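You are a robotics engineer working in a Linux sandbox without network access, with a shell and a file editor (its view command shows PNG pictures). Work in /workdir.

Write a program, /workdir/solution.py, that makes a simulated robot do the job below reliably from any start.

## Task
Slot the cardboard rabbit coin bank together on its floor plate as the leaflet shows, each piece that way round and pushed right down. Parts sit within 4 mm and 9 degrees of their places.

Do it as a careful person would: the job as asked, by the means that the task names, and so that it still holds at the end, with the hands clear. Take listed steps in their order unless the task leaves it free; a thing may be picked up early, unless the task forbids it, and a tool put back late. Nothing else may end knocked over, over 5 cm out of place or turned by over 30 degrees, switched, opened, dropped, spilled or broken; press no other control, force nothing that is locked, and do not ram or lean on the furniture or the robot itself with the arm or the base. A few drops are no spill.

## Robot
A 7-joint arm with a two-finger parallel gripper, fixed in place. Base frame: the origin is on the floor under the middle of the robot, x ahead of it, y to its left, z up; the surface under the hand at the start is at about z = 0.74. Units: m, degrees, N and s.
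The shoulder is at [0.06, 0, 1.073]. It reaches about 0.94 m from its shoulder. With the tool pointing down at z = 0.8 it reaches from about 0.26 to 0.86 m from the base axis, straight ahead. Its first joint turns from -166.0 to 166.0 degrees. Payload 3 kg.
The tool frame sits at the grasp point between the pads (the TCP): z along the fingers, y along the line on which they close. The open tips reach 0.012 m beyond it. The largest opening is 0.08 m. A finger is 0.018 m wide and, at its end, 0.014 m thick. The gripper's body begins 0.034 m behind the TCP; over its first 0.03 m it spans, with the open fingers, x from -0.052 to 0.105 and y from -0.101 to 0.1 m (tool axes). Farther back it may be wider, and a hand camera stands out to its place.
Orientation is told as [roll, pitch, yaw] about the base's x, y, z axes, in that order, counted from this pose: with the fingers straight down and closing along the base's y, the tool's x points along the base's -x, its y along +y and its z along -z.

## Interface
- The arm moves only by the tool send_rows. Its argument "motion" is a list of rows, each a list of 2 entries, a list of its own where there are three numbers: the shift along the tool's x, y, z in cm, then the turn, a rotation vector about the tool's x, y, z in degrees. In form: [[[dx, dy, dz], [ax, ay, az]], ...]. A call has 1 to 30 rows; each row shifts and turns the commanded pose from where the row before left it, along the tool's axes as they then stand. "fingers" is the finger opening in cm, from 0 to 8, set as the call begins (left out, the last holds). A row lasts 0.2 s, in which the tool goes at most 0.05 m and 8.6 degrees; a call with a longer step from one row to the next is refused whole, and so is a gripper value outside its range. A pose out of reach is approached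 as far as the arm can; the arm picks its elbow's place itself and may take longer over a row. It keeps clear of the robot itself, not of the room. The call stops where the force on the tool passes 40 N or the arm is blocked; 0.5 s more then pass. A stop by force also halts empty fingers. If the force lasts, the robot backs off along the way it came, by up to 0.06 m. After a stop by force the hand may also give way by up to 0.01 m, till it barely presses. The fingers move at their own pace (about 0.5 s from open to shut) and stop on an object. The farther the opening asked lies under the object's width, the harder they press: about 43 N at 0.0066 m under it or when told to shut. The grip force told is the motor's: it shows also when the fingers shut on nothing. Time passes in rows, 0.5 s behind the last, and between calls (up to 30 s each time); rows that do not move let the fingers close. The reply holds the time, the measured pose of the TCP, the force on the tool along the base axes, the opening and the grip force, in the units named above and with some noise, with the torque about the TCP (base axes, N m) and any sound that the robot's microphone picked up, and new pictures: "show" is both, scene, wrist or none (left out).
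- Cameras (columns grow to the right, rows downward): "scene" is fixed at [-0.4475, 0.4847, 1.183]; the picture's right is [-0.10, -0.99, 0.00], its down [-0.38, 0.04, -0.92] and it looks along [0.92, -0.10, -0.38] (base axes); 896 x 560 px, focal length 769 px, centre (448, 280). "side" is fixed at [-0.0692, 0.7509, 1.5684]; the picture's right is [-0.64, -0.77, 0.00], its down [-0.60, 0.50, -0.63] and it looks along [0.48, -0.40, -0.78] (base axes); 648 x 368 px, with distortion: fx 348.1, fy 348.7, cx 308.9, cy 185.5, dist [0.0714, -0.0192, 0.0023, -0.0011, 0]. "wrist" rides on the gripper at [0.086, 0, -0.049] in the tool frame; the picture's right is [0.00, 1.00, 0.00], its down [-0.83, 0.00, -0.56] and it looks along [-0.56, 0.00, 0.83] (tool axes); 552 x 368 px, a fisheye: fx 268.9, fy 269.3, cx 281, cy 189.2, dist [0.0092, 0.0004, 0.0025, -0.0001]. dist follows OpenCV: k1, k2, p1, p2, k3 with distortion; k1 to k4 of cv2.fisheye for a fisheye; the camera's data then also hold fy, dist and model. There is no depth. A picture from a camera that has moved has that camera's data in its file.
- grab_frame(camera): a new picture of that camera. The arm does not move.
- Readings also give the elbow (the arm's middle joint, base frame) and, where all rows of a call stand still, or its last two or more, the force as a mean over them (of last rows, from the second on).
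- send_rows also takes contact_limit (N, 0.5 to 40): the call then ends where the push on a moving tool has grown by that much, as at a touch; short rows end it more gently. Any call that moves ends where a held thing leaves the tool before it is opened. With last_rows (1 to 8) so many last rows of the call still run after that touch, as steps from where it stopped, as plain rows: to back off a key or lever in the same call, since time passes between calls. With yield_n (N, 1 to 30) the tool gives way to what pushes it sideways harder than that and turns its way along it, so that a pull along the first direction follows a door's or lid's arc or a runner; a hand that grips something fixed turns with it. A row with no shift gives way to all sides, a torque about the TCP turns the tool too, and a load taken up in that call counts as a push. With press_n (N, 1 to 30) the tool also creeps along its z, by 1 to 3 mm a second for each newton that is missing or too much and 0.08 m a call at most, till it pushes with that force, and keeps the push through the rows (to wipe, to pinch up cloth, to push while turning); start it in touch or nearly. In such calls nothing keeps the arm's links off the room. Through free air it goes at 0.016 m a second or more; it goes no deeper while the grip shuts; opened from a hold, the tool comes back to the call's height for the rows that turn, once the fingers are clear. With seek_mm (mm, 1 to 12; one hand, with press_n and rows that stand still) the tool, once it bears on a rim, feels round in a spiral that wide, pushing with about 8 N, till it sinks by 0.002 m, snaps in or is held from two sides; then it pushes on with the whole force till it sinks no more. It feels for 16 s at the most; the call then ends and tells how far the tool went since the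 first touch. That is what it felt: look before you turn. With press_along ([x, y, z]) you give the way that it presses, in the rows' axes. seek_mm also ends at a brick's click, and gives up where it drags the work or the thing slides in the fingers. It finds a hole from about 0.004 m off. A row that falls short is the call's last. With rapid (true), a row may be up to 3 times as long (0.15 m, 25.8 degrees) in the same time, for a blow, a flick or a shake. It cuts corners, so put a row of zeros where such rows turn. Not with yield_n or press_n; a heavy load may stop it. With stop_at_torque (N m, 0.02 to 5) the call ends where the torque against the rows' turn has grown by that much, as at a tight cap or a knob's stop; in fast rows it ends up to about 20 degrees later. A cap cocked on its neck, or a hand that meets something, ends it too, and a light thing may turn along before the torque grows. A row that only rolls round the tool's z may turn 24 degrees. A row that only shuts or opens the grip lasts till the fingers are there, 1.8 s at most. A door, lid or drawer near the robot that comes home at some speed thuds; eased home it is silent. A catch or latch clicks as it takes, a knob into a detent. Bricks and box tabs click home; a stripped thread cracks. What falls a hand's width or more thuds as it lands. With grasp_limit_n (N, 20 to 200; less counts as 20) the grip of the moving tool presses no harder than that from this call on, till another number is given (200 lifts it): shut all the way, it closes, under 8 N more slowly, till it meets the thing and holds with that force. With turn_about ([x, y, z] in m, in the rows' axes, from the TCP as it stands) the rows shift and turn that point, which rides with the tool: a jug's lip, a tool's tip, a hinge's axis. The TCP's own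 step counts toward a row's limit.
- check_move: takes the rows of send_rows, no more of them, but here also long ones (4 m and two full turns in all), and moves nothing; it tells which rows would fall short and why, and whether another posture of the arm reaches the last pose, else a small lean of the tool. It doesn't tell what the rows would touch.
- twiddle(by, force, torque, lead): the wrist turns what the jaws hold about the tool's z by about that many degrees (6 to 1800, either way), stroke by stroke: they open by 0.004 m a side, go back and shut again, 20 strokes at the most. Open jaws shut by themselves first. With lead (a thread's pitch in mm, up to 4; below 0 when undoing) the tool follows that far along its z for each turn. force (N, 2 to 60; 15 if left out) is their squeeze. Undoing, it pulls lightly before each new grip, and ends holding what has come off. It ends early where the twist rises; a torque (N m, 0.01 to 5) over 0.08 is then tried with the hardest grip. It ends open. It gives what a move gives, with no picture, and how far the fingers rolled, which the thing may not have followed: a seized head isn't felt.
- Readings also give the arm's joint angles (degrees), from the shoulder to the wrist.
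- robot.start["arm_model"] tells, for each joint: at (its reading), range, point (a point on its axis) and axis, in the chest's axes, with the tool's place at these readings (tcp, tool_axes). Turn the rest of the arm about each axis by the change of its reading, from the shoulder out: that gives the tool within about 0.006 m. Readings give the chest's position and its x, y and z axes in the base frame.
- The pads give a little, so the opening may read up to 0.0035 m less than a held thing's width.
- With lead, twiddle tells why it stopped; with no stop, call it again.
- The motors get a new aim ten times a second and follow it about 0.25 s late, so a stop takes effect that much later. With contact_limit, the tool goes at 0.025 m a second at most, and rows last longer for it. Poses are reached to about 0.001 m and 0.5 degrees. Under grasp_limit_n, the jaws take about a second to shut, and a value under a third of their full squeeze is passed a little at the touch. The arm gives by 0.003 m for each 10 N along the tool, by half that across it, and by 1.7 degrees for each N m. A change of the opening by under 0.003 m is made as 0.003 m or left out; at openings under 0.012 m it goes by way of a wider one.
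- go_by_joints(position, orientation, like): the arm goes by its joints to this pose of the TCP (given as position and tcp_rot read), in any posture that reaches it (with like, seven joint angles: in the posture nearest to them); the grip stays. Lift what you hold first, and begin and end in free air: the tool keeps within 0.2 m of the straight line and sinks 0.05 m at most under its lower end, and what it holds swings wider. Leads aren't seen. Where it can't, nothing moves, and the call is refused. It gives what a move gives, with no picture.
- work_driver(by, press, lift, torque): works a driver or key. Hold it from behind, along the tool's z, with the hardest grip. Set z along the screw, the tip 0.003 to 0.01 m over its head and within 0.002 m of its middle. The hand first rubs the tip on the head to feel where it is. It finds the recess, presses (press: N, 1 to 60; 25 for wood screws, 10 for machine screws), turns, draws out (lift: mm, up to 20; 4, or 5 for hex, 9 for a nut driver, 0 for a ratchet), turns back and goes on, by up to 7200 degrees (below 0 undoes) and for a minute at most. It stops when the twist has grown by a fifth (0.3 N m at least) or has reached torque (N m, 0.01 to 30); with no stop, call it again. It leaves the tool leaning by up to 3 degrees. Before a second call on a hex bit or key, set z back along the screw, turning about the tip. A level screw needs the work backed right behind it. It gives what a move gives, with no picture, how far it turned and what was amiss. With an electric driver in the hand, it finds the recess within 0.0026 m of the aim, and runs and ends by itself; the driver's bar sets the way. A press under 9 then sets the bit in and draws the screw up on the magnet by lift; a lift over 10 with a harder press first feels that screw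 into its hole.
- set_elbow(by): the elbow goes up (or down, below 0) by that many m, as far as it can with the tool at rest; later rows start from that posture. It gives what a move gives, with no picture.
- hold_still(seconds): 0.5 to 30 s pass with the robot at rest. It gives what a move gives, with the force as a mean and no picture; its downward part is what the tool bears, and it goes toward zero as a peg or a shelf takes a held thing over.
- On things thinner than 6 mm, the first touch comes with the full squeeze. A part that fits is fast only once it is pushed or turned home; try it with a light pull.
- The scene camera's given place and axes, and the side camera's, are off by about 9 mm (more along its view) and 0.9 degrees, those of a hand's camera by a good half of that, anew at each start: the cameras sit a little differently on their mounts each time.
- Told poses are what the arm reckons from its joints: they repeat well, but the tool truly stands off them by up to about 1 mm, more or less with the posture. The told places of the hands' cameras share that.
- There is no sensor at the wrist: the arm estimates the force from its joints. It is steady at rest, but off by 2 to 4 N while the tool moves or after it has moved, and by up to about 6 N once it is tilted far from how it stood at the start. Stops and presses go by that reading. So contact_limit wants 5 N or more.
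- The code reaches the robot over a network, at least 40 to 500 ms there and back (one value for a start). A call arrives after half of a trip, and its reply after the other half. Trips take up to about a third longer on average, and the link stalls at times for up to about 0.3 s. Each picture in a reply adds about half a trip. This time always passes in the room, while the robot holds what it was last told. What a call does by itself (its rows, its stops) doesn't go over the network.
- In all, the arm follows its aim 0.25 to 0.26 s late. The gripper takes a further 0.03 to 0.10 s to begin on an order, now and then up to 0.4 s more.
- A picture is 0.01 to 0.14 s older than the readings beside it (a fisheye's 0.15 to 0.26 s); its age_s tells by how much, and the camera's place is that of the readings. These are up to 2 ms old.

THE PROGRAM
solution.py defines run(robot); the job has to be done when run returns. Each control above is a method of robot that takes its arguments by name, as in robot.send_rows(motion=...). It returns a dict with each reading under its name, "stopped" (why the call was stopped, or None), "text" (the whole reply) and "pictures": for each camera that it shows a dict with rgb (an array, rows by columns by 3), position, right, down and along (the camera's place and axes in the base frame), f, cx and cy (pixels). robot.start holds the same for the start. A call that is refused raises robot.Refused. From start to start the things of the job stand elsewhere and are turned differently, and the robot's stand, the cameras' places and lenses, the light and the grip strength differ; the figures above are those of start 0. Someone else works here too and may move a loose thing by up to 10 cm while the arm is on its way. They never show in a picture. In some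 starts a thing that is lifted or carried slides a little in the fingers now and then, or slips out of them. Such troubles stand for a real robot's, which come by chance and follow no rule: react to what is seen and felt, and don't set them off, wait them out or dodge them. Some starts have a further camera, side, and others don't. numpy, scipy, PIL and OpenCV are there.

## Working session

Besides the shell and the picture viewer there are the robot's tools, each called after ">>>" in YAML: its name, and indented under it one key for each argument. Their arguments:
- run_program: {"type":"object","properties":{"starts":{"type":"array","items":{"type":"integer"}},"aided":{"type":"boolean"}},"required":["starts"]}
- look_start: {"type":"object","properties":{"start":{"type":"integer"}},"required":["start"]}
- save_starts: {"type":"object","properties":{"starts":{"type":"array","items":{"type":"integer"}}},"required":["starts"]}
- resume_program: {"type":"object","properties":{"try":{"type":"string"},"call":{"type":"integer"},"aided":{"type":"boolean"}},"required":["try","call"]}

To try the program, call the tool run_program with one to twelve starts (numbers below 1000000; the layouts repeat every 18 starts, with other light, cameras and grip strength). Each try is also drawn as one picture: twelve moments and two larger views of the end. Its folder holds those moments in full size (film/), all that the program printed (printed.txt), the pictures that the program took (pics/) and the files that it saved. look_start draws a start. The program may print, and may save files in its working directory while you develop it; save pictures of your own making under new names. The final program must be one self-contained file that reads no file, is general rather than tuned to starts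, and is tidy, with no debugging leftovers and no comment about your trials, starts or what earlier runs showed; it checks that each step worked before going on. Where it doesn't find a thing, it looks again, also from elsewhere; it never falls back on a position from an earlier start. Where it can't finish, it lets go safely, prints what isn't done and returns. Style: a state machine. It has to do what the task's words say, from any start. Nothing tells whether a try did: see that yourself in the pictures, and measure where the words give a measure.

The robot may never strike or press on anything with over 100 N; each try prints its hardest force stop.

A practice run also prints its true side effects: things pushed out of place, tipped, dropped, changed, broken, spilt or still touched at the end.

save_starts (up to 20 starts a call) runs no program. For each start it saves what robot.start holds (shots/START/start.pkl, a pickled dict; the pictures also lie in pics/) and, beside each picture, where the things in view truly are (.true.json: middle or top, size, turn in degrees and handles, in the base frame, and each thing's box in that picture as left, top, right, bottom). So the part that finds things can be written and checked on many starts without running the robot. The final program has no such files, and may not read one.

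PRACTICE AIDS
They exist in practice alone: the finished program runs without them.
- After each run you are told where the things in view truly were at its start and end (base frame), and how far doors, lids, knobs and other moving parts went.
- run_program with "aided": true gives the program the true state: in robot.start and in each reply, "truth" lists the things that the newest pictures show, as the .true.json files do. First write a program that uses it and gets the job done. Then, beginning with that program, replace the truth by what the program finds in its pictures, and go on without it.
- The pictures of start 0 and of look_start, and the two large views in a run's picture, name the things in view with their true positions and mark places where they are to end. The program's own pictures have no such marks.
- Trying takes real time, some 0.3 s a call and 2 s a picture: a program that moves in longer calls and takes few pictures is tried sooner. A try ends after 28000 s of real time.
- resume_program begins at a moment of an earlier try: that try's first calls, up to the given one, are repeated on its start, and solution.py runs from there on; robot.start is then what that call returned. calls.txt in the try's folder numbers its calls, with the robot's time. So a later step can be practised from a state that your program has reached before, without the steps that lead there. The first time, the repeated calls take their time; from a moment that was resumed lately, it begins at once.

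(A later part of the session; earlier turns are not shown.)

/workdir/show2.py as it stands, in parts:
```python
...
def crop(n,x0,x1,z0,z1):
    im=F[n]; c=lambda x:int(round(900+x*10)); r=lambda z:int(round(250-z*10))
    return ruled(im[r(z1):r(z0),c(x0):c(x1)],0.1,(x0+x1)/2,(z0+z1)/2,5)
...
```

>>> run_program:
  starts: [0]

```text
start 0: the program ran to its end; ended at 849 s after 659 calls; force stops 1, the hardest at 40 N; side effects: none; picture: runs/005_start0/film.png
truly, at the start (base frame, m): rabbit flank middle [0.341, 0.597, 0.789], turned -45.0 degrees; rabbit flank middle [0.238, 0.699, 0.789], turned -45.0 degrees; rabbit chest middle [0.599, 0.339, 0.804], turned -45.0 degrees; rabbit rump middle [0.698, 0.24, 0.797], turned -45.0 degrees; hind foot middle [0.185, 0.413, 0.763], turned -45.0 degrees; hind foot middle [0.115, 0.484, 0.763], turned -45.0 degrees; rabbit tail middle [0.242, 0.469, 0.771], turned -45.0 degrees; front paw middle [0.412, 0.187, 0.768], turned -45.0 degrees; front paw middle [0.475, 0.123, 0.768], turned -45.0 degrees; rabbit carrot middle [0.15, 0.561, 0.763], turned -45.0 degrees; rabbit muzzle middle [0.288, 0.537, 0.788], turned -45.0 degrees; rabbit face middle [0.199, 0.625, 0.783], turned -45.0 degrees; whisker piece middle [0.56, 0.151, 0.765], turned -45.0 degrees; rabbit ear middle [0.542, 0.282, 0.793], turned -45.0 degrees; rabbit ear middle [0.602, 0.222, 0.793], turned -45.0 degrees; slotted rabbit back middle [0.472, 0.24, 0.759], turned -45.0 degrees
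truly, at the end (base frame, m): rabbit flank middle [0.435, 0.427, 0.788], turned -44.0 degrees; rabbit flank middle [0.397, 0.389, 0.788], turned -44.0 degrees; rabbit chest middle [0.384, 0.438, 0.81], turned -135.0 degrees; rabbit rump middle [0.439, 0.385, 0.803], turned -135.0 degrees; hind foot middle [0.41, 0.486, 0.769], turned -45.0 degrees; hind foot middle [0.337, 0.412, 0.769], turned -45.0 degrees; rabbit tail middle [0.45, 0.373, 0.829], turned -45.0 degrees; front paw middle [0.4, 0.475, 0.802], turned -45.0 degrees; front paw middle [0.348, 0.423, 0.802], turned -45.0 degrees; rabbit carrot middle [0.366, 0.455, 0.812], turned 45.0 degrees; rabbit muzzle middle [0.371, 0.453, 0.849], turned -47.0 degrees; rabbit face middle [0.374, 0.45, 0.87], turned -130.0 degrees; whisker piece middle [0.356, 0.468, 0.854], turned -136.0 degrees; rabbit ear middle [0.471, 0.494, 0.749], turned -139.0 degrees; rabbit ear middle [0.367, 0.434, 0.915], turned -45.0 degrees; slotted rabbit back middle [0.411, 0.412, 0.823], turned 135.0 degrees
: 791.5
position: [0.3903, 0.4555, 0.9689]
tcp_rot: [-0.2, -0.2, 135.7]
wrist_force: [1.5, 2.8, 10.6]
mean force: [0.45, 2.79, 10.45]
wrist_torque: [-0.14, 0.42, 0.02]
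gripper_width: 0.0035
grasp_force: 43.0
 None
  seek [ 0.3  -1.01 18.21] [0.26 0.51 0.59] F [-0.91  3.03 10.6 ] w 3.5 43.0 791.5
  pic 14 down True (548, 566, 0.1) [-0.4   0.38 -0.1 ] [-0.05 -0.03  0.02]
  open [-0.46 -0.27 19.41] [0.21 0.47 0.61] F [0.   1.13 2.1 ] w 9.0 0.2 794.2
  pic 14 open True (539, 562, 0.09) [-0.04  0.    0.16] [-0.03  0.01  0.01]
  pic 14 check True (743, 749, 0.09) [0.07 0.11 0.42] [ 0.05 -0.07 -0.16]
== 15 ear
  pic 15 look True (698, 732, 0.12) [ 0.51  0.3  -0.44] [0.04 0.1  0.12]
  pic 15 above True (519, 531, 0.09) [-0.52  1.09  0.27] [-0.07  0.02  0.05]
  above n1 [ 0.15 -0.18 -0.23] [-0.09  0.03 -0.04] F [-0.28 -0.28  3.  ] w 14.8 0.0 810.2
  at n4 [-0.15 -0.46 -0.63] [-0.09  0.03 -0.04] F [-0.14  0.28  1.3 ] w 14.8 0.0 816.4
  gripped [-0.15 -0.18 -0.53] [ 0.01  0.03 -0.07] F [-0.49  1.34  1.2 ] w 3.5 43.3 817.5
  pic 15 gripped True (443, 450, 0.08) [-0.23 -0.29 -1.05] [-0.03 -0.05  0.  ]
  in hand [-0.05  0.47  1.63  0.01  0.02  0.07] [40.4, 33.7, -23.0, 111.4, 35.1, 49.4, -140.8]
  lifted [-0.39 -0.46 -1.28] [-0.12 -0.02 -0.04] F [-1.27  0.85  2.3 ] w 3.5 42.9 819.3
  pic 15 lifted True (517, 528, 0.08) [-0.26 -0.01  0.32] [ 0.   -0.02  0.01]
  pic 15 hover True (545, 575, 0.12) [ 0.47 -0.07  0.05] [ 0.03 -0.01 -0.03]
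  hover n4 [ 0.12 -0.22  0.51] [ 0.41 -0.03 -0.08] F [-1.34  0.5   2.6 ] w 3.5 43.0 829.1
   [62.5, 2.7, -8.0, 128.2, 0.4, 48.7, -80.7]
  h31.0 [ 0.55 -0.08 31.51] [ 0.41 -0.03 -0.08] F [-1.49  0.21  3.7 ] w 3.5 43.6 831.0
  h23.0 [ 0.34 -0.01 23.81] [ 0.41 -0.03 -0.08] F [-0.57 -0.57  2.3 ] w 3.5 42.7 832.9
  h15.0 [ 0.28 -0.08 15.61] [ 0.41 -0.03 -0.08] F [-2.83 -0.28  2.4 ] w 3.5 43.0 834.8
  h7.0 [-0.    0.21  8.21] [ 0.41 -0.03 -0.08] F [-2.48  0.22  2.8 ] w 3.5 42.8 836.6
  h4.0 [ 0.5  -0.29  4.81] [ 0.41 -0.03 -0.08] F [-1.98  1.7   3.1 ] w 3.5 43.0 838.0
  h1.0 [ 0.71 -0.36  2.41] [ 0.41 -0.03 -0.08] F [-1.2   2.76  3.1 ] w 3.5 42.9 839.2
  h-1.5 [ 0.5  -0.43  0.01] [ 0.41 -0.03 -0.08] F [-0.99  2.83  3.  ] w 3.5 42.2 840.3
  pic 15 down True (484, 499, 0.09) [-0.15 -0.16  0.33] [ 0.02  0.05 -0.  ]
  open [ 0.35 -0.59  0.34] [ 0.43  0.03 -0.09] F [-1.06  2.9   2.7 ] w 9.0 0.0 842.1
  pic 15 open True (480, 494, 0.09) [ 0.02  0.09 -0.07] [-0.02  0.   -0.  ]
  pic 15 check True (770, 776, 0.09) [ 0.33 -0.57  0.29] [ 0.08 -0.08 -0.21]
```

```bash
cd /workdir; grep -v "^  pic\|^gripper_w\|^grasp_f\|^wrist_\|^time_s\|^position\|^tcp_rot\|^mean f" runs/005_start0/printed.txt | cut -c1-150 | head -330
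```

```text
False (645, 653, 0.09) 78.674805 [49.5, 3.2, 9.3, 136.1, -0.3, 40.4, 94.5] (array([ 58.88,   3.22,   0.  , 136.02,   0.44,  40.57,  93.92]), np.float6
True (643, 718, 0.16) 474.10498 [63.3, -9.4, 22.9, 150.6, -14.6, 26.8, 53.9] (array([ 84.79,  -8.54,   0.8 , 150.15, -21.45,  27.99,  58.82]), np.floa
True (844, 857, 0.09) 415.62793 [68.8, -15.4, 1.6, 151.2, 1.0, 38.8, 4.6] (array([ 70.34, -15.38,  -0.02, 151.14,   0.31,  38.85,   5.03]), np.float64
True (1278, 1293, 0.15) 1300.0435 [54.9, 22.5, -6.9, 103.2, 4.8, 84.1, 1.0] (array([ 48.71,  22.36,   0.08, 103.28,   2.61,  83.97,   2.74]), np.float
True (724, 788, 0.15) 500.51025 [41.6, -21.0, -30.1, 162.2, -4.5, 23.0, -28.8] (array([ 17.09, -18.39,  -1.4 , 161.66,  17.92,  24.26, -44.53]), np.fl
True (916, 930, 0.1) 421.6289 [39.0, -20.8, -8.1, 156.3, -5.0, 39.3, 10.2] (array([ 31.31, -20.5 ,   0.03, 156.23,  -0.42,  39.22,   6.82]), np.float6
False (644, 655, 0.1) 49.30957 [53.5, 1.2, -12.3, 138.8, 1.5, 39.9, -84.9] (array([ 41.2 ,   1.15,  -0.01, 138.75,   1.04,  39.86, -84.63]), np.float6
True (1144, 1151, 0.09) 535.93555 [55.5, -1.8, -6.8, 146.0, -25.8, 18.5, -133.0] (array([  48.65,   -1.76,    0.14,  145.93,  -25.09,   18.52, -133.58
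E [-0.17  0.53  1.04  0.07 -0.29 -0.56] B [411.24 412.81 747.06  -0.08   0.03 -44.95]
[[-0.06 -0.36  0.02  0.37 -0.14  0.46]
 [ 0.07 -0.19 -0.13 -0.71 -0.77 -0.04]
 [-0.41  0.05  0.45 -0.62  0.33 -0.29]
 [ 0.78  0.82 -0.19  1.32 -0.43 -0.36]
 [-0.33 -0.14  0.01 -0.21  1.29 -0.08]
 [-0.05 -0.17 -0.14 -0.15 -0.27  0.32]]
== 0 flank
  above n4 [ 0.21  0.36 -0.63] [-0.28 -0.34 -0.04] F [-0.5   0.21  2.6 ] w 15.1 0.0 38.3
  at n4 [ 0.43 -1.22 -0.73] [ 0.12 -0.04 -0.03] F [-2.48  1.34  1.7 ] w 15.1 0.1 44.3
  gripped [-0.27 -0.51 -0.23] [ 0.12 -0.04 -0.03] F [-2.26  0.7   1.7 ] w 3.2 43.4 45.4
  in hand [ 0.22  0.78  0.48 -0.02  0.03  0.1 ] [60.4, 38.4, 5.4, 101.2, -5.1, 40.6, -66.5]
  lifted [ 0.3  -0.95 -1.28] [ 0.02 -0.03 -0.1 ] F [-2.33  0.78  1.1 ] w 3.2 42.4 47.2
  hover n4 [0.38 0.08 0.41] [-0.26  0.1   0.19] F [-1.34  0.21  1.6 ] w 3.2 43.2 56.3
   [48.4, 25.2, 0.9, 122.9, -0.5, 32.2, -85.7]
  h8.0 [0.45 0.16 7.91] [-0.26  0.1   0.19] F [-1.7   0.56  2.9 ] w 3.2 43.1 57.6
  h5.0 [0.73 0.31 5.21] [0.04 0.2  0.19] F [-2.05  0.49  3.  ] w 3.2 42.9 58.9
  h2.0 [0.45 0.46 1.61] [-0.06  0.1   0.19] F [-2.41 -0.    2.1 ] w 3.2 43.0 60.2
  h-1.0 [0.45 0.74 0.71] [-0.05  0.    0.19] F [-2.48 -1.21  5.1 ] w 3.2 42.4 61.5
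  h-1.5 [0.38 0.95 0.71] [-0.15  0.    0.19] F [-2.2  -1.78  7.09] w 3.2 43.1 62.4
  open [0.55 0.24 0.03] [-0.28  0.1   0.2 ] F [-2.19 -0.77  2.4 ] w 8.7 0.1 64.3
== 1 flank
  above n4 [-0.41 -0.61  0.62] [0.08 0.09 0.22] F [0.28 0.99 2.6 ] w 14.8 0.0 83.3
  at n4 [ 1.01  0.14 -0.78] [0.08 0.09 0.22] F [0.14 1.41 1.  ] w 14.8 0.0 89.3
  gripped [ 1.01  0.14 -0.88] [0.08 0.09 0.22] F [0.21 1.48 1.  ] w 3.2 43.2 90.4
  in hand [-1.07  0.17  1.44 -0.04 -0.08 -0.22] [63.8, 49.9, 15.7, 82.1, -15.5, 50.1, -51.1]
  lifted [ 1.02 -0.52 -1.04] [-0.06  0.08  0.22] F [-1.63  0.92  0.5 ] w 3.2 42.7 92.2
  hover n4 [-0.59  0.63  0.58] [-0.01 -0.41  0.1 ] F [-0.42  0.56  1.5 ] w 3.2 42.7 101.9
   [38.9, 19.2, 10.1, 134.1, -7.9, 27.3, -79.7]
  h8.0 [0.05 0.99 7.78] [-0.01 -0.41  0.1 ] F [-0.64  1.34  2.3 ] w 3.2 43.1 103.0
  h5.0 [0.12 0.92 5.48] [-0.01 -0.41  0.1 ] F [-1.41  1.13  2.6 ] w 3.2 43.2 104.1
  h2.0 [0.26 0.79 1.68] [-0.01 -0.41  0.1 ] F [-0.35  0.21  2.1 ] w 3.2 42.9 105.2
  h-1.0 [0.34 1.14 0.68] [-0.01 -0.21  0.2 ] F [0.14 0.13 5.5 ] w 3.2 42.9 106.3
  h-1.5 [0.05 1.14 0.68] [ 0.09 -0.21  0.1 ] F [1.06 0.62 6.6 ] w 3.2 43.0 107.2
  open [0.22 0.9  0.9 ] [-0.08 -0.4   0.08] F [-0.42  0.57  2.2 ] w 8.7 0.0 109.1
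== 2 chest
  above n4 [ 0.41 -0.85  0.85] [-0.03  0.14 -0.3 ] F [-0.14  2.97  2.4 ] w 14.8 0.0 128.1
  at n4 [0.58 0.17 0.05] [ 0.27 -0.26 -0.3 ] F [0.85 0.42 1.5 ] w 14.8 0.1 134.1
  gripped [ 0.01  0.31 -0.25] [ 0.37 -0.26  0.2 ] F [1.13 0.7  1.6 ] w 3.5 42.8 135.2
  in hand [-0.08 -0.99  0.42 -0.35  0.23 -0.18] [20.4, 32.4, 12.5, 107.8, -10.5, 40.6, -96.3]
  lifted [ 0.57 -0.16 -0.71] [0.15 0.17 0.08] F [-0.57 -0.28  1.  ] w 3.5 43.0 137.0
  hover n4 [ 0.75 -0.37 -0.56] [ 0.09 -0.08 -0.14] F [-2.12  0.71  1.9 ] w 3.5 42.7 147.2
   [37.4, 11.6, 16.1, 127.1, -4.7, 42.1, 11.8]
  h62.0 [ 0.55 -0.   61.74] [ 0.09 -0.08 -0.14] F [-1.34  1.91  3.7 ] w 3.5 42.9 149.1
  h54.0 [ 0.56  0.   54.14] [ 0.09 -0.08 -0.14] F [-1.7   2.12  3.4 ] w 3.5 42.8 151.0
  h46.0 [-0.07 -0.06 45.84] [ 0.09 -0.08 -0.14] F [0.21 1.2  3.1 ] w 3.5 43.2 152.9
  h38.0 [ 0.3   0.16 38.04] [ 0.09 -0.08 -0.14] F [-0.28  1.7   2.2 ] w 3.5 43.1 154.8
  h30.0 [ 0.1   0.24 29.84] [ 0.09 -0.08 -0.14] F [-0.28  2.4   3.5 ] w 3.5 42.8 156.7
  h22.0 [ 0.32  0.18 22.84] [ 0.09 -0.08 -0.14] F [-0.    1.41  4.1 ] w 3.5 42.7 158.6
  h14.0 [ 0.26  0.26 14.94] [ 0.09 -0.08 -0.14] F [-1.06  1.49  2.1 ] w 3.5 43.0 160.5
  h11.0 [ 0.33  0.33 12.54] [ 0.09 -0.08 -0.14] F [-1.06  1.63  2.5 ] w 3.5 43.2 161.8
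  h8.0 [0.62 0.19 9.24] [ 0.09 -0.08 -0.14] F [-0.57  1.41  3.3 ] w 3.5 43.2 163.1
  h5.0 [-0.15  0.27  5.74] [ 0.09 -0.08 -0.24] F [-0.49  2.05  1.5 ] w 3.5 42.4 164.4
  h2.0 [ 0.06 -0.36  2.94] [ 0.09 -0.08 -0.14] F [-1.41  1.98  1.4 ] w 3.5 42.8 165.7
  h-1.0 [ 0.07 -0.08  0.64] [-0.01 -0.08 -0.14] F [-0.92  0.92  5.2 ] w 3.5 43.0 167.0
  h-1.5 [ 0.14 -0.15  0.64] [-0.01 -0.08 -0.14] F [-1.07  1.2   5.2 ] w 3.5 42.7 167.9
  open [ 0.51 -1.02 -1.24] [-0.07 -0.08 -0.12] F [-1.49  0.36  2.3 ] w 9.3 0.0 169.6
== 3 rump
  above n4 [-0.26 -0.32  0.28] [-0.07  0.04  0.03] F [-1.84  2.26  2.8 ] w 15.1 0.1 186.8
  at n4 [ 0.4  -0.1  -0.02] [-0.07  0.04  0.03] F [-1.84  0.57  2.7 ] w 15.1 0.0 192.8
  gripped [ 0.26 -0.1  -0.02] [-0.07  0.04  0.03] F [-1.84  0.57  2.7 ] w 3.5 42.8 193.9
  in hand [-0.36  0.29  0.32  0.07 -0.07 -0.  ] [8.5, 40.6, 13.8, 95.5, -12.5, 45.5, -107.1]
  lifted [ 0.46 -0.2  -0.62] [-0.07  0.07  0.  ] F [-0.07  0.64  1.3 ] w 3.5 43.2 195.7
  hover n4 [-0.24  0.23 -0.68] [-0.1  -0.07 -0.05] F [-1.41  0.57  0.9 ] w 3.5 42.8 206.1
   [27.9, 11.9, 17.7, 128.9, -5.6, 39.9, 4.4]
  h62.0 [-0.09  0.23 61.92] [-0.1  -0.07 -0.05] F [-1.98  0.71  1.1 ] w 3.5 43.4 208.0
  h54.0 [-0.15  0.44 54.52] [-0.1  -0.07 -0.05] F [-2.9   1.49  3.  ] w 3.5 43.1 209.9
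  h46.0 [ 0.21  0.5  46.72] [-0.1  -0.07 -0.05] F [-0.99  1.84  2.3 ] w 3.5 43.2 211.8
  h38.0 [ 0.29  0.71 38.42] [-0.1  -0.07 -0.05] F [-0.78  1.63  3.  ] w 3.5 43.3 213.7
  h30.0 [ 0.02  0.85 30.92] [-0.1  -0.07 -0.05] F [-0.71  0.71  2.1 ] w 3.5 42.5 215.6
  h22.0 [-0.19  0.77 23.02] [-0.1  -0.07  0.05] F [-1.49  0.78  2.1 ] w 3.5 43.1 217.5
  h14.0 [-0.81  0.7  15.32] [-0.1  -0.07 -0.05] F [-0.85  1.7   2.3 ] w 3.5 43.0 219.4
  h11.0 [-0.67  0.7  12.62] [-0.1  -0.07 -0.05] F [-0.64  1.2   2.3 ] w 3.5 43.5 220.7
  h8.0 [-0.66  0.84  8.92] [-0.1  -0.07 -0.05] F [-0.56  1.42  2.3 ] w 3.5 43.3 222.0
  h5.0 [-0.59  0.91  5.82] [-0.1  -0.07 -0.05] F [-0.28  1.27  2.3 ] w 3.5 43.1 223.3
  h2.0 [-0.37  0.84  3.02] [-0.1  -0.07 -0.05] F [-0.21  1.2   2.  ] w 3.5 42.8 224.6
  h-1.0 [-0.23  0.69  0.22] [-0.1  -0.07 -0.05] F [0.36 1.2  1.3 ] w 3.5 42.7 225.9
  h-1.5 [-0.23  0.69  0.22] [-0.1  -0.07 -0.05] F [0.36 1.2  1.3 ] w 3.5 43.0 226.8
  open [-0.29  0.41  0.71] [0.21 0.13 0.11] F [1.13 1.27 0.8 ] w 9.0 0.0 228.2
== 4 back
  above n1 [ 0.18 -0.19 -0.09] [ 0.   -0.01  0.06] F [-0.22 -1.48  1.8 ] w 69.6 0.1 241.9
  at n4 [-0.03 -0.02 -0.29] [ 0.   -0.01  0.46] F [-0.35  1.91  2.3 ] w 69.6 0.0 248.0
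  gripped [-0.03 -0.02 -0.39] [ 0.   -0.01  0.46] F [-0.35  1.77  2.2 ] w 57.1 21.0 249.5
  in hand [-0.11 -0.37 -0.09 -0.09  0.52  0.01] [26.2, 24.4, 5.2, 140.8, -8.0, 14.8, 83.1]
  lifted [ 0.24 -0.54 -0.08] [0.09 0.09 0.52] F [-0.42  0.99 -0.3 ] w 57.1 21.0 251.3
  hover n4 [ 0.64  0.63 -0.1 ] [ 0.57  0.17 -0.13] F [-0.28  0.   -0.  ] w 57.1 20.7 265.3
   [35.3, 20.6, 11.4, 129.3, -7.6, 30.3, -83.0]
  h9.0 [0.5  0.49 9.2 ] [ 0.47  0.17 -0.13] F [0.99 0.56 0.9 ] w 57.1 20.9 266.4
  h6.0 [0.43 0.57 6.  ] [ 0.47  0.17 -0.13] F [1.06 0.49 1.5 ] w 57.1 20.9 267.5
  h3.0 [0.57 0.71 2.8 ] [ 0.47  0.17 -0.13] F [0.99 0.84 1.4 ] w 57.1 21.4 268.6
  h0.0 [-0.21  0.65  0.3 ] [ 0.47  0.07 -0.13] F [1.13 1.69 2.9 ] w 57.1 20.8 269.7
  h-1.5 [-0.14  0.86  0.2 ] [ 0.47  0.07 -0.13] F [1.41 1.4  5.7 ] w 57.1 20.7 270.8
  open [-0.11  0.6  -0.1 ] [ 0.43  0.17 -0.15] F [1.49 1.48 1.5 ] w 66.1 0.1 272.7
== 5 tail
  above n4 [ 0.2   0.25 -0.29] [0.19 0.55 0.21] F [ 1.98 -0.28  2.6 ] w 15.1 0.1 291.9
  at n4 [ 0.46 -0.2   0.21] [-0.16  0.05 -0.19] F [1.63 0.64 0.4 ] w 15.1 0.0 297.9
  gripped [ 0.6  -0.06  0.01] [-0.16  0.05 -0.09] F [1.7  0.71 0.6 ] w 3.8 43.3 299.0
  in hand [-0.55  0.16 -0.08  0.15 -0.02  0.13] [45.3, 25.3, 19.3, 135.1, 62.0, 23.2, 49.2]
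  lifted [0.63 0.33 0.47] [-0.15  0.02 -0.13] F [0.07 1.06 2.1 ] w 3.8 42.7 300.8
  hover n4 [-0.2   0.3   0.28] [ 0.   -0.07  0.04] F [1.06 0.63 2.7 ] w 3.8 42.8 310.0
   [30.6, 17.3, 5.3, 124.1, 37.3, 50.5, 53.3]
  h38.0 [ 0.22 -0.54 37.68] [ 0.   -0.07  0.04] F [-0.77  1.77  3.3 ] w 3.8 43.0 311.9
  h30.0 [ 0.14 -0.61 29.48] [ 0.   -0.07  0.04] F [0.14 0.57 1.7 ] w 3.8 43.3 313.8
  h22.0 [ 0.07 -0.26 21.28] [ 0.09 -0.07 -0.01] F [-0.21  0.35  2.2 ] w 3.8 43.0 315.7
  h14.0 [-0.15 -0.47 12.48] [ 0.   -0.07  0.04] F [-0.14  0.71  3.5 ] w 3.8 42.7 317.6
  h11.0 [-0.01 -0.33  9.98] [ 0.   -0.07  0.04] F [0.01 1.41 3.8 ] w 3.8 42.9 318.7
  h8.0 [ 0.05 -0.4   6.38] [ 0.09 -0.07 -0.01] F [0.5  0.92 3.  ] w 3.8 42.6 319.8
  h5.0 [ 0.05 -0.4   3.88] [ 0.09 -0.07 -0.01] F [0.92 0.92 3.3 ] w 3.8 43.4 320.9
  h2.0 [ 0.05 -0.4   0.68] [ 0.   -0.07  0.04] F [1.35 0.63 3.4 ] w 3.8 43.3 322.0
  h-1.0 [0.4  0.09 0.28] [0.09 0.13 0.09] F [ 1.28 -0.29  7.8 ] w 3.8 43.1 323.1
  h-1.5 [0.19 0.17 0.18] [0.18 0.23 0.04] F [ 1.56 -0.   10.  ] w 3.8 42.1 324.0
  open [-0.53 -0.31 -0.43] [0.1  0.2  0.11] F [1.34 0.21 3.  ] w 9.3 0.0 325.8
== 6 foot
  above n4 [ 0.07 -0.4  -0.5 ] [ 0.08 -0.06  0.12] F [-0.35  1.34  0.  ] w 15.4 0.1 343.3
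  at n4 [ 0.47 -0.65 -0.6 ] [ 0.08 -0.06  0.12] F [-0.35  1.91  0.1 ] w 15.4 0.0 349.3
  gripped [ 0.25 -0.15 -0.4 ] [-0.1  -0.16 -0.28] F [-0.7   2.97 -0.4 ] w 2.9 42.9 350.4
  in hand [-0.53  0.51  0.44  0.12  0.03  0.31] [65.9, 26.0, 13.7, 133.5, -42.2, 48.4, -19.5]
  lifted [-0.24 -0.54 -0.35] [-0.2  -0.03 -0.26] F [0.49 1.06 1.1 ] w 2.9 42.9 352.2
  hover n4 [ 0.01 -0.59  0.17] [ 0.38 -0.05 -0.29] F [-2.26  0.14  0.59] w 2.9 43.3 362.0
   [55.1, 36.4, 6.7, 106.7, -41.6, 54.3, -43.9]
  h24.0 [-0.25 -0.28 23.57] [ 0.38 -0.05 -0.29] F [-1.35 -0.64  0.59] w 2.9 42.6 363.9
  h16.0 [ 0.27 -0.18 15.68] [ 0.38 -0.05 -0.29] F [-1.35 -0.07  1.1 ] w 2.9 42.7 365.8
  h8.0 [-0.27 -0.57  7.07] [ 0.38 -0.05 -0.29] F [-0.07 -0.36  0.9 ] w 2.9 43.2 367.7
  h5.0 [-0.33 -0.49  3.87] [ 0.38 -0.05 -0.29] F [-0.5  -0.64  1.2 ] w 2.9 43.0 369.0
  h2.0 [-0.46 -0.34  1.47] [ 0.38 -0.05 -0.29] F [-0.35 -0.5   0.2 ] w 2.9 43.5 370.4
  h-1.0 [-0.46 -0.2   0.37] [ 0.38 -0.05 -0.29] F [-0.02 -1.71  4.39] w 2.9 42.4 371.6
  h-1.5 [-0.53  0.02  0.37] [ 0.38 -0.05 -0.39] F [ 0.47 -2.92  6.99] w 2.9 43.0 372.6
  open [-0.34 -0.89  0.39] [ 0.23 -0.06 -0.32] F [-0.49 -0.07 -0.2 ] w 8.1 0.2 374.7
== 7 foot
  above n4 [-0.17 -0.17 -1.13] [-0.1   0.19  0.02] F [-0.14  0.14 -0.5 ] w 15.1 0.1 394.5
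  at n4 [0.28 0.21 0.08] [-0.1   0.19  0.02] F [-0.43  0.99  1.5 ] w 15.1 0.1 400.6
  gripped [0.2  0.28 0.28] [-0.1   0.19  0.02] F [-0.78  1.77  1.  ] w 2.9 42.9 401.5
  in hand [-0.27  0.02 -0.5   0.08 -0.25  0.  ] [77.0, 32.5, 12.9, 120.6, -34.3, 55.3, -19.3]
  lifted [ 0.4  -0.61  0.69] [-0.17  0.25 -0.05] F [0.07 0.35 0.8 ] w 2.9 43.0 403.4
  hover n4 [0.07 0.37 0.47] [ 0.03  0.51 -0.24] F [-1.49  1.34  2.5 ] w 2.9 42.7 413.2
   [60.1, 24.0, 3.2, 127.9, -41.7, 46.4, -37.6]
  h24.0 [ 0.37 -0.17 24.37] [ 0.03  0.41 -0.14] F [-0.64  0.49  1.5 ] w 2.9 42.3 415.1
  h16.0 [-0.25  0.2  15.77] [ 0.03  0.41 -0.14] F [0.07 0.35 1.3 ] w 2.9 43.3 417.0
  h8.0 [-0.16  0.43  7.57] [ 0.03  0.41 -0.24] F [0.06 0.77 3.3 ] w 2.9 43.1 418.9
  h5.0 [-0.15  0.57  4.37] [ 0.03  0.41 -0.14] F [-0.08  0.35  3.5 ] w 2.9 42.7 420.0
  h2.0 [-0.14  0.3   1.37] [ 0.03  0.41 -0.14] F [-0.5   0.77  2.8 ] w 2.9 43.3 421.1
  h-1.0 [-0.42  0.58  0.47] [ 0.03  0.21 -0.24] F [-0.23 -0.79  7.2 ] w 2.9 42.7 422.2
  h-1.5 [-0.49  0.65  0.37] [ 0.03  0.02 -0.34] F [ 0.11 -1.58 10.3 ] w 2.9 42.9 423.1
  open [-0.5   0.64  0.29] [ 0.04  0.02 -0.34] F [-0.28  1.41  1.5 ] w 7.8 0.1 424.9
== 8 paw
  above n4 [0.08 0.12 0.5 ] [ 0.    0.04 -0.15] F [-0.99  0.57  2.4 ] w 14.8 0.1 444.6
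  at n4 [0.06 0.27 0.7 ] [ 0.    0.04 -0.15] F [-0.92  1.06  0.5 ] w 14.8 0.1 450.6
  gripped [-0.01  0.2   0.7 ] [0.   0.04 0.35] F [-0.78  0.5   0.6 ] w 3.5 42.7 451.7
  in hand [ 0.25 -0.19 -0.13 -0.    0.04 -0.32] [59.9, 17.7, -22.3, 153.6, 34.2, 11.9, -130.4]
  lifted [-0.34 -0.05 -0.59] [ 0.   -0.04  0.32] F [-0.92  1.77  2.3 ] w 3.5 43.1 453.5
  hover n4 [ 0.22  0.08 -0.71] [0.14 0.16 0.36] F [0.5  0.07 1.9 ] w 3.5 43.0 463.1
   [79.4, 27.1, -23.5, 118.9, 17.6, 37.2, -91.4]
  h32.0 [ 0.36  0.09 31.89] [0.14 0.16 0.36] F [-0.07 -0.5   2.7 ] w 3.5 42.9 465.0
  h24.0 [ 0.07  0.37 23.89] [0.14 0.16 0.36] F [-0.7   0.57  1.9 ] w 3.5 43.5 466.9
  h16.0 [-0.57  0.45 15.49] [0.04 0.16 0.36] F [-1.62  1.35  1.3 ] w 3.5 42.9 469.0
  h8.0 [-0.43  0.46  8.19] [0.14 0.16 0.36] F [-1.55  0.43  1.5 ] w 3.5 43.3 470.9
  h5.0 [-0.71  0.18  4.59] [0.04 0.16 0.36] F [-1.06  0.36  1.4 ] w 3.5 43.1 472.1
  h2.0 [-0.22  0.53  2.29] [0.14 0.16 0.36] F [-1.06  0.78  1.4 ] w 3.5 42.7 473.2
  h-1.0 [-0.64  0.39  0.79] [ 0.14 -0.04  0.36] F [-1.62 -0.07  5.7 ] w 3.5 43.0 474.3
  h-1.5 [-0.71  0.46  0.79] [ 0.14 -0.04  0.36] F [-1.69  0.28  5.6 ] w 3.5 42.6 475.3
  open [-1.   -0.19  0.38] [0.06 0.01 0.38] F [-1.35  0.64  1.9 ] w 9.0 0.1 477.1
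== 9 paw
  above n1 [ 0.23 -0.15  0.05] [ 0.14  0.11 -0.11] F [ 0.64 -0.63  1.6 ] w 15.1 0.0 493.2
  at n4 [ 0.37  0.53 -0.45] [ 0.14  0.11 -0.11] F [-0.71 -0.14  1.9 ] w 15.1 0.0 499.2
  gripped [0.44 0.32 0.05] [-0.26 -0.19 -0.11] F [-0.85  0.    1.4 ] w 3.5 42.8 500.1
  in hand [-0.65 -0.08  0.13  0.21  0.24  0.18] [124.6, -45.2, -118.0, 142.6, -75.5, 40.7, -66.1]
  lifted [ 1.3   0.07 -0.35] [-0.31 -0.24 -0.18] F [-2.97  0.15 -0.  ] w 3.5 42.8 501.9
  hover n2 [-0.04  0.05 -0.26] [-0.   -0.03 -0.08] F [ 0.28 -0.    2.5 ] w 3.5 43.1 509.1
   [163.7, -51.9, -106.1, 129.0, -65.8, 56.3, -35.4]
  h32.0 [ 0.32  0.55 32.14] [-0.   -0.03 -0.08] F [0.56 0.28 2.9 ] w 3.5 43.5 511.0
  h24.0 [-0.23  0.55 23.84] [-0.1   0.07 -0.08] F [ 0.56 -0.57  2.4 ] w 3.5 43.1 512.9
  h16.0 [ 0.34  0.55 16.24] [-0.1  -0.03 -0.08] F [-0.85 -0.28  1.6 ] w 3.5 43.3 514.8
  h8.0 [-0.    0.48  8.74] [-0.   -0.03 -0.08] F [-0.43  0.28  1.9 ] w 3.5 43.2 516.7
  h5.0 [-0.07  0.26  5.34] [-0.1  -0.03 -0.08] F [-1.49  1.35  2.6 ] w 3.5 43.4 517.8
  h2.0 [-0.28  0.19  1.84] [-0.1  -0.03 -0.08] F [-0.57 -0.14  2.5 ] w 3.5 42.7 519.0
  h-1.0 [ 0.08  0.26 -0.36] [-0.1  -0.03 -0.08] F [-0.15  0.42  3.5 ] w 3.5 42.7 520.2
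  h-1.5 [ 0.15  0.33 -0.46] [-0.   -0.13 -0.08] F [-0.15  0.57  4.8 ] w 3.5 43.1 521.1
  open [ 0.19  0.53 -1.17] [-0.01 -0.11 -0.07] F [-0.14  0.71  2.4 ] w 9.0 0.0 522.5
== 10 carrot
  above n4 [-0.49  0.38 -0.9 ] [-0.09 -0.23 -0.11] F [-0.49  0.78  0.4 ] w 15.1 0.0 542.4
  at n4 [ 0.12 -0.02  0.  ] [ 0.29 -0.03 -0.05] F [-1.62  0.5   2.6 ] w 15.1 0.0 548.4
  gripped [-0.02  0.12  0.2 ] [-0.28  0.07 -0.04] F [-2.4  -0.13  3.2 ] w 3.2 43.1 549.3
  in hand [ 0.12  0.08 -0.61  0.25 -0.04  0.03] [119.3, 39.6, -41.0, 123.5, 80.2, 39.8, 61.9]
  lifted [0.61 0.17 0.39] [-0.16  0.04 -0.07] F [-0.7   1.84 -0.1 ] w 3.2 43.3 551.1
  hover n4 [ 0.07 -0.12  0.48] [ 0.37 -0.02 -0.05] F [-1.06 -1.06  0.8 ] w 3.2 43.0 561.8
   [94.7, 41.9, -45.8, 103.8, 33.2, 70.1, -11.6]
  h15.0 [ 0.16 -0.34 15.18] [ 0.37 -0.02 -0.05] F [-0.92 -0.07  2.5 ] w 3.2 43.3 563.7
  h7.0 [0.53 0.14 6.28] [ 0.37 -0.02 -0.05] F [0.21 0.21 2.  ] w 3.2 42.4 565.6
  h5.0 [0.32 0.21 5.08] [ 0.37 -0.02 -0.05] F [0.7  0.71 2.1 ] w 3.2 43.1 566.7
  open [0.33 0.27 5.07] [ 0.38 -0.02 -0.04] F [0.63 0.64 2.1 ] w 8.7 0.0 568.1
== 11 muzzle
  above n1 [-0.02  0.07 -0.19] [ 0.01 -0.12 -0.13] F [0.21 0.92 1.3 ] w 14.5 0.1 581.1
  at n0 [ 0.2  -0.    0.01] [ 0.01 -0.12 -0.13] F [0.   0.99 1.9 ] w 14.5 0.0 582.6
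  gripped [ 0.34 -0.14 -0.09] [ 0.01 -0.12 -0.13] F [-0.    0.85  2.  ] w 3.2 43.6 583.7
  in hand [-0.14  0.15  0.29 -0.    0.15  0.19] [99.1, 32.7, -33.1, 120.1, 30.3, 35.6, -90.0]
  lifted [-0.26 -0.29 -0.09] [ 0.   -0.15 -0.19] F [ 0.   -0.42 -1.3 ] w 3.2 43.2 585.5
  hover n4 [-0.44  0.32  0.22] [-0.05 -0.14 -0.08] F [ 0.07  1.34 -0.6 ] w 3.2 42.7 593.8
   [101.4, 14.4, -48.5, 126.3, 14.9, 45.1, -91.8]
  h50.0 [-0.08  0.24 50.12] [-0.05 -0.14 -0.08] F [0.21 0.5  0.6 ] w 3.2 43.1 595.7
  h42.0 [-0.22 -0.05 42.32] [-0.05 -0.14 -0.08] F [-0.07  2.19  0.8 ] w 3.2 43.4 597.6
  h34.0 [-0.3   0.02 34.62] [-0.05 -0.14 -0.08] F [0.5  0.07 2.  ] w 3.2 43.1 599.5
  h26.0 [ 0.2   0.5  26.92] [-0.05 -0.14 -0.08] F [-0.85  0.29  2.3 ] w 3.2 42.7 601.4
  h18.0 [ 0.2   0.64 19.12] [-0.05 -0.04 -0.08] F [-0.   -0.28  2.7 ] w 3.2 42.9 603.3
  h10.0 [-0.23  0.35 11.32] [-0.05 -0.14 -0.08] F [0.43 0.43 3.4 ] w 3.2 42.8 605.2
  h7.0 [0.27 0.28 7.82] [-0.05 -0.04 -0.18] F [-0.35  0.22  3.6 ] w 3.2 42.7 606.3
  h4.0 [-0.37  0.34  5.02] [-0.05 -0.14 -0.08] F [-0.78  0.5   4.  ] w 3.2 42.6 607.4
  h1.0 [-0.37  0.2   2.12] [-0.05 -0.04 -0.08] F [-0.56  0.71  4.2 ] w 3.2 43.0 608.5
  h-1.5 [-0.72  0.27  0.42] [-0.05 -0.04 -0.08] F [-0.21  0.64  5.3 ] w 3.2 43.0 609.6
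  open [-0.8   0.74 -0.51] [ 0.01 -0.17 -0.1 ] F [-0.35  0.64  4.3 ] w 8.4 0.0 611.0
== 12 face
  above n4 [ 1.05 -0.19 -0.17] [0.13 0.3  0.11] F [-0.42 -0.14  0.4 ] w 15.4 0.1 630.2
  at n4 [-0.08 -0.6   0.03] [-0.27 -0.    0.11] F [0.21 1.91 1.7 ] w 15.4 0.2 636.2
  gripped [ 0.06 -0.32  0.23] [-0.17  0.    0.01] F [0.07 2.76 1.7 ] w 2.9 43.0 637.1
  in hand [-0.06  0.54  0.35  0.18  0.02  0.01] [101.7, 39.9, -25.7, 105.4, 25.5, 40.7, -73.7]
  lifted [-0.53 -0.85 -1.05] [-0.28 -0.02  0.09] F [0.07 1.91 0.9 ] w 2.9 43.4 638.9
  hover n4 [-0.09  0.07  0.14] [-0.19  0.03  0.19] F [-1.77  0.22  1.5 ] w 2.9 42.8 649.7
   [105.8, 13.3, -51.7, 125.2, 14.3, 47.5, -0.4]
  h47.0 [ 0.21  0.35 46.85] [-0.19 -0.07  0.19] F [-1.41  1.56  4.  ] w 2.9 43.1 651.6
  h39.0 [-0.14  0.28 39.04] [-0.19  0.03  0.09] F [-2.33  1.21  3.8 ] w 2.9 43.6 653.5
  h31.0 [-0.13  0.56 31.64] [-0.19 -0.07  0.19] F [-1.2   0.78  3.7 ] w 2.9 43.4 655.4
  h23.0 [-0.33  0.35 24.04] [-0.19  0.03  0.09] F [-0.5  0.5  2.4] w 2.9 43.3 657.3
  h15.0 [ 0.03  0.7  15.94] [-0.19 -0.07  0.19] F [-0.57  0.    1.6 ] w 2.9 42.8 659.2
  h7.0 [-0.31  0.77  8.14] [-0.19 -0.07  0.09] F [-1.42 -0.28  1.1 ] w 2.9 43.0 661.0
  h4.0 [-0.45  0.63  4.84] [-0.19 -0.07  0.19] F [-2.9  -0.06  1.9 ] w 2.9 43.4 662.1
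  h1.0 [-0.24  0.41  1.94] [-0.19  0.03  0.19] F [-2.12 -0.13  2.5 ] w 2.9 43.0 663.2
  h-1.5 [-0.52  0.55 -0.16] [-0.19  0.03  0.19] F [-1.56 -0.98  2.5 ] w 2.9 42.6 664.4
  open [-0.19  0.13 -0.01] [0.21 0.35 0.26] F [-1.56 -0.84  2.7 ] w 8.1 0.1 665.8
== 13 whisker
  above n4 [ 1.04 -0.22 -0.43] [-0.07 -0.1   0.4 ] F [-0.85  1.13  1.3 ] w 70.5 0.1 681.0
  at n4 [-0.16  0.67 -0.03] [-0.07 -0.4  -0.3 ] F [0.78 0.5  1.3 ] w 70.5 0.1 687.0
  gripped [-0.09  0.6   0.17] [-0.07 -0.4  -0.3 ] F [0.71 0.42 1.4 ] w 56.0 18.6 688.9
  in hand [-0.29 -0.56  0.12  0.04  0.42  0.31] [140.0, -46.5, -127.3, 126.1, -63.3, 40.5, 13.6]
  lifted [ 0.22  0.15 -0.62] [-0.04 -0.32 -0.31] F [-1.2  -0.92  0.9 ] w 56.0 18.0 690.7
  hover n4 [0.31 0.61 0.06] [0.09 0.14 0.38] F [-1.48  1.06  1.4 ] w 56.0 18.0 701.9
   [105.5, 21.3, -48.6, 124.9, 23.7, 43.5, 85.9]
  h34.0 [ 0.03  0.62 34.36] [0.09 0.14 0.38] F [-1.55  1.27  2.  ] w 56.0 17.8 703.8
  h26.0 [ 0.1   0.42 26.26] [0.09 0.14 0.38] F [-1.55  0.99  2.2 ] w 56.0 18.2 705.7
  h18.0 [-0.18  0.71 19.26] [0.09 0.14 0.38] F [-1.7  -0.43  4.  ] w 56.0 17.2 707.6
  h10.0 [-1.1   0.36 16.86] [0.19 0.24 0.48] F [-1.56 -0.56  0.6 ] w 55.7 18.2 709.4
   stop stopped in row 6: the force on the tool changed by as much as was asked; the commanded pose now lies on the row's line, as far along as the to
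 None
  seek [-3.53  1.02 -5.55] [ 0.32  0.32 -1.19] F [-4.88  1.21  8.5 ] w 55.7 16.9 728.2
  open [-3.32  1.39 -4.34] [ 0.12  0.21 -1.16] F [-1.63  0.92  1.6 ] w 65.8 0.0 730.5
== 14 ear
  above n4 [-0.21  0.06  0.08] [-0.12 -0.28 -0.03] F [-0.71  0.71  0.7 ] w 14.8 0.0 748.2
  at n4 [-0.07  0.05 -0.12] [-0.12 -0.28 -0.03] F [0.21 0.35 1.2 ] w 14.8 0.1 754.2
  gripped [-0.14  0.12 -0.22] [-0.12 -0.28 -0.03] F [0.21 0.64 1.1 ] w 3.5 42.7 755.3
  in hand [-0.01 -0.16  0.41  0.1   0.3   0.1 ] [58.3, 31.7, -32.4, 118.4, 43.1, 47.3, -139.2]
  lifted [-0.73 -0.67 -0.39] [-0.12 -0.3  -0.07] F [0.99 1.13 3.  ] w 3.5 43.1 757.1
  hover n4 [ 0.44 -0.18 -0.19] [-0.05  0.17  0.09] F [-1.27  0.85  1.  ] w 3.5 42.9 766.5
   [84.4, 9.3, -31.2, 121.1, 6.0, 51.3, -85.4]
  h31.0 [ 0.58 -0.18 31.31] [-0.05  0.17 -0.01] F [-1.27  0.71  2.7 ] w 3.5 42.6 768.4
  h23.0 [ 0.59 -0.45 23.41] [-0.15  0.17 -0.01] F [-2.12  0.14  2.7 ] w 3.5 42.4 770.3
  h15.0 [-0.61  0.61 19.31] [ 0.25  0.47 -0.01] F [-2.55  1.84  8.7 ] w 3.5 43.0 772.2
  h7.0 [-0.61  0.9  19.41] [ 0.25  0.27 -0.11] F [-3.75  0.92  6.7 ] w 3.5 43.1 774.1
   stop stopped in row 6: the force on the tool changed by as much as was asked; the commanded pose now lies on the row's line, as far along as the to
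 None
  seek [ 0.3  -1.01 18.21] [0.26 0.51 0.59] F [-0.91  3.03 10.6 ] w 3.5 43.0 791.5
  open [-0.46 -0.27 19.41] [0.21 0.47 0.61] F [0.   1.13 2.1 ] w 9.0 0.2 794.2
== 15 ear
  above n1 [ 0.15 -0.18 -0.23] [-0.09  0.03 -0.04] F [-0.28 -0.28  3.  ] w 14.8 0.0 810.2
  at n4 [-0.15 -0.46 -0.63] [-0.09  0.03 -0.04] F [-0.14  0.28  1.3 ] w 14.8 0.0 816.4
  gripped [-0.15 -0.18 -0.53] [ 0.01  0.03 -0.07] F [-0.49  1.34  1.2 ] w 3.5 43.3 817.5
  in hand [-0.05  0.47  1.63  0.01  0.02  0.07] [40.4, 33.7, -23.0, 111.4, 35.1, 49.4, -140.8]
  lifted [-0.39 -0.46 -1.28] [-0.12 -0.02 -0.04] F [-1.27  0.85  2.3 ] w 3.5 42.9 819.3
  hover n4 [ 0.12 -0.22  0.51] [ 0.41 -0.03 -0.08] F [-1.34  0.5   2.6 ] w 3.5 43.0 829.1
   [62.5, 2.7, -8.0, 128.2, 0.4, 48.7, -80.7]
  h31.0 [ 0.55 -0.08 31.51] [ 0.41 -0.03 -0.08] F [-1.49  0.21  3.7 ] w 3.5 43.6 831.0
  h23.0 [ 0.34 -0.01 23.81] [ 0.41 -0.03 -0.08] F [-0.57 -0.57  2.3 ] w 3.5 42.7 832.9
  h15.0 [ 0.28 -0.08 15.61] [ 0.41 -0.03 -0.08] F [-2.83 -0.28  2.4 ] w 3.5 43.0 834.8
  h7.0 [-0.    0.21  8.21] [ 0.41 -0.03 -0.08] F [-2.48  0.22  2.8 ] w 3.5 42.8 836.6
  h4.0 [ 0.5  -0.29  4.81] [ 0.41 -0.03 -0.08] F [-1.98  1.7   3.1 ] w 3.5 43.0 838.0
  h1.0 [ 0.71 -0.36  2.41] [ 0.41 -0.03 -0.08] F [-1.2   2.76  3.1 ] w 3.5 42.9 839.2
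  h-1.5 [ 0.5  -0.43  0.01] [ 0.41 -0.03 -0.08] F [-0.99  2.83  3.  ] w 3.5 42.2 840.3
  open [ 0.35 -0.59  0.34] [ 0.43  0.03 -0.09] F [-1.06  2.9   2.7 ] w 9.0 0.0 842.1
```

View /workdir/runs/005_start0/film.png

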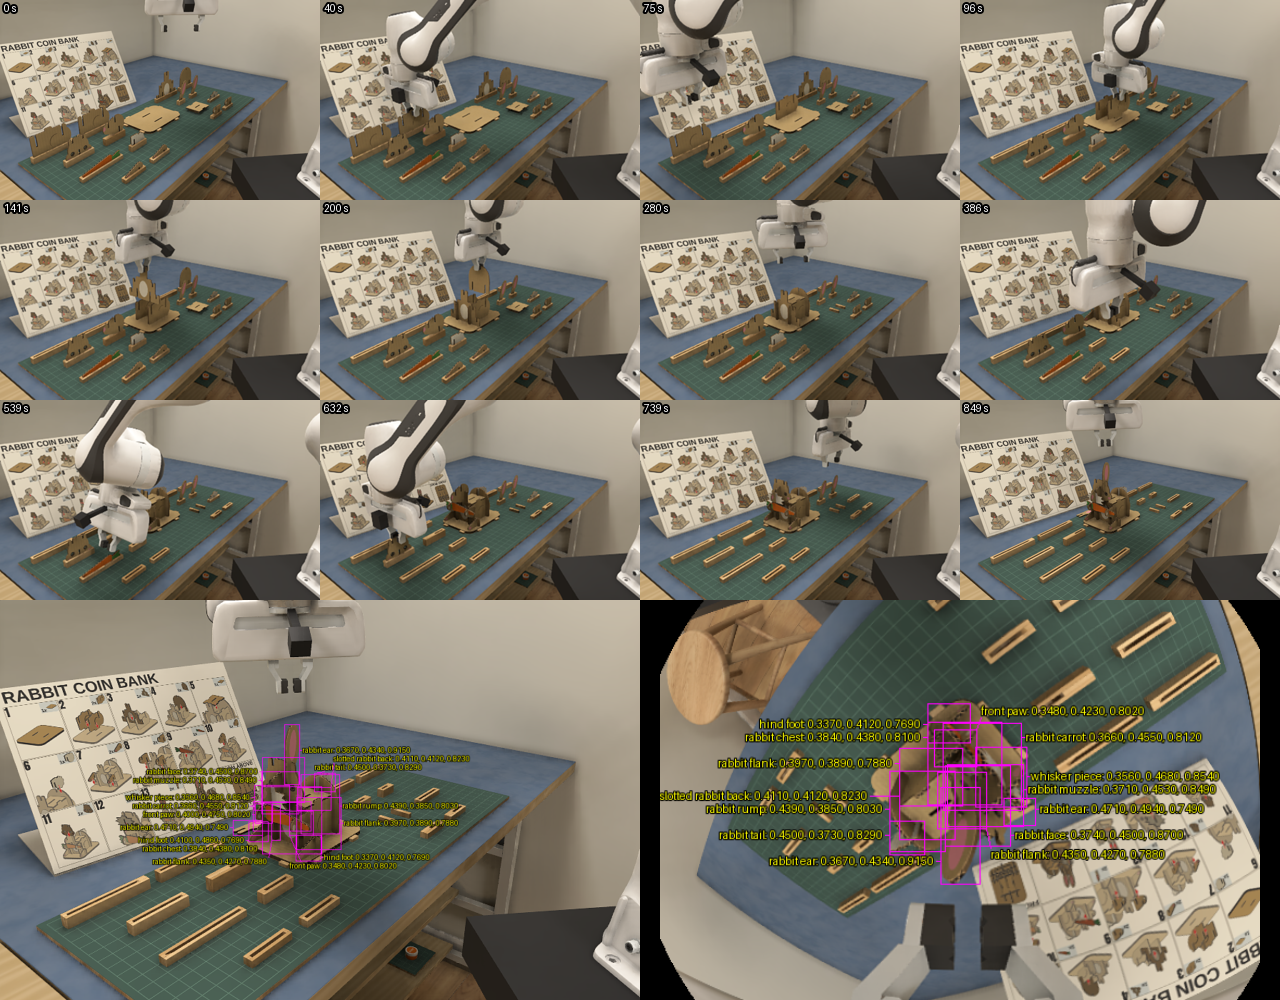

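```bash
cd /workdir && grep -n -i "40 N\|STOP" runs/005_start0/printed.txt runs/005_start0/calls.txt | cut -c1-600 | head; tail -5 runs/005_start0/calls.txt | cut -c1-300; cat > sheet.py <<'EOF'
import pickle,sys,cv2,numpy as np
def sheet(L,tags,name,cols=3,crop=None,z=1.0):
    ims=[]
    for t in tags:
        im=L[t]['pic']['rgb'] if isinstance(t,(str,int)) else t
        if crop: im=im[crop[1]:crop[3],crop[0]:crop[2]]
        im=np.ascontiguousarray(cv2.resize(im,None,fx=z,fy=z,interpolation=cv2.INTER_CUBIC))
        if isinstance(t,(str,int)): cv2.putText(im,str(t),(5,18),0,0.6,(255,255,0),2)
        ims.append(im)
    while len(ims)%cols: ims.append(ims[0]*0)
    cv2.imwrite(name,np.vstack([np.hstack(ims[i:i+cols]) for i in range(0,len(ims),cols)])[:,:,::-1])
def load(run): return {l['tag']:l for l in pickle.load(open(f'runs/{run}/log.pkl','rb'))}
EOF
python -c "
from sheet import *
L=load('005_start0'); sheet(L,['12 check','13 hover','13 stuck','13 down','13 open','13 check','14 hover','14 stuck','15 check'],'v/a.png',3,(126,60,426,368),2)"
```

```text
runs/005_start0/printed.txt:357:   stop stopped in row 6: the force on the tool changed by as much as was asked; the commanded pose now lies on the row's line, as far along as the tool got
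runs/005_start0/printed.txt:390:   stop stopped in row 6: the force on the tool changed by as much as was asked; the commanded pose now lies on the row's line, as far along as the tool got
655 842.3 s grab_frame
656 843.9 s send_rows
657 844.8 s send_rows
658 849.1 s send_rows
659 849.3 s grab_frame
```

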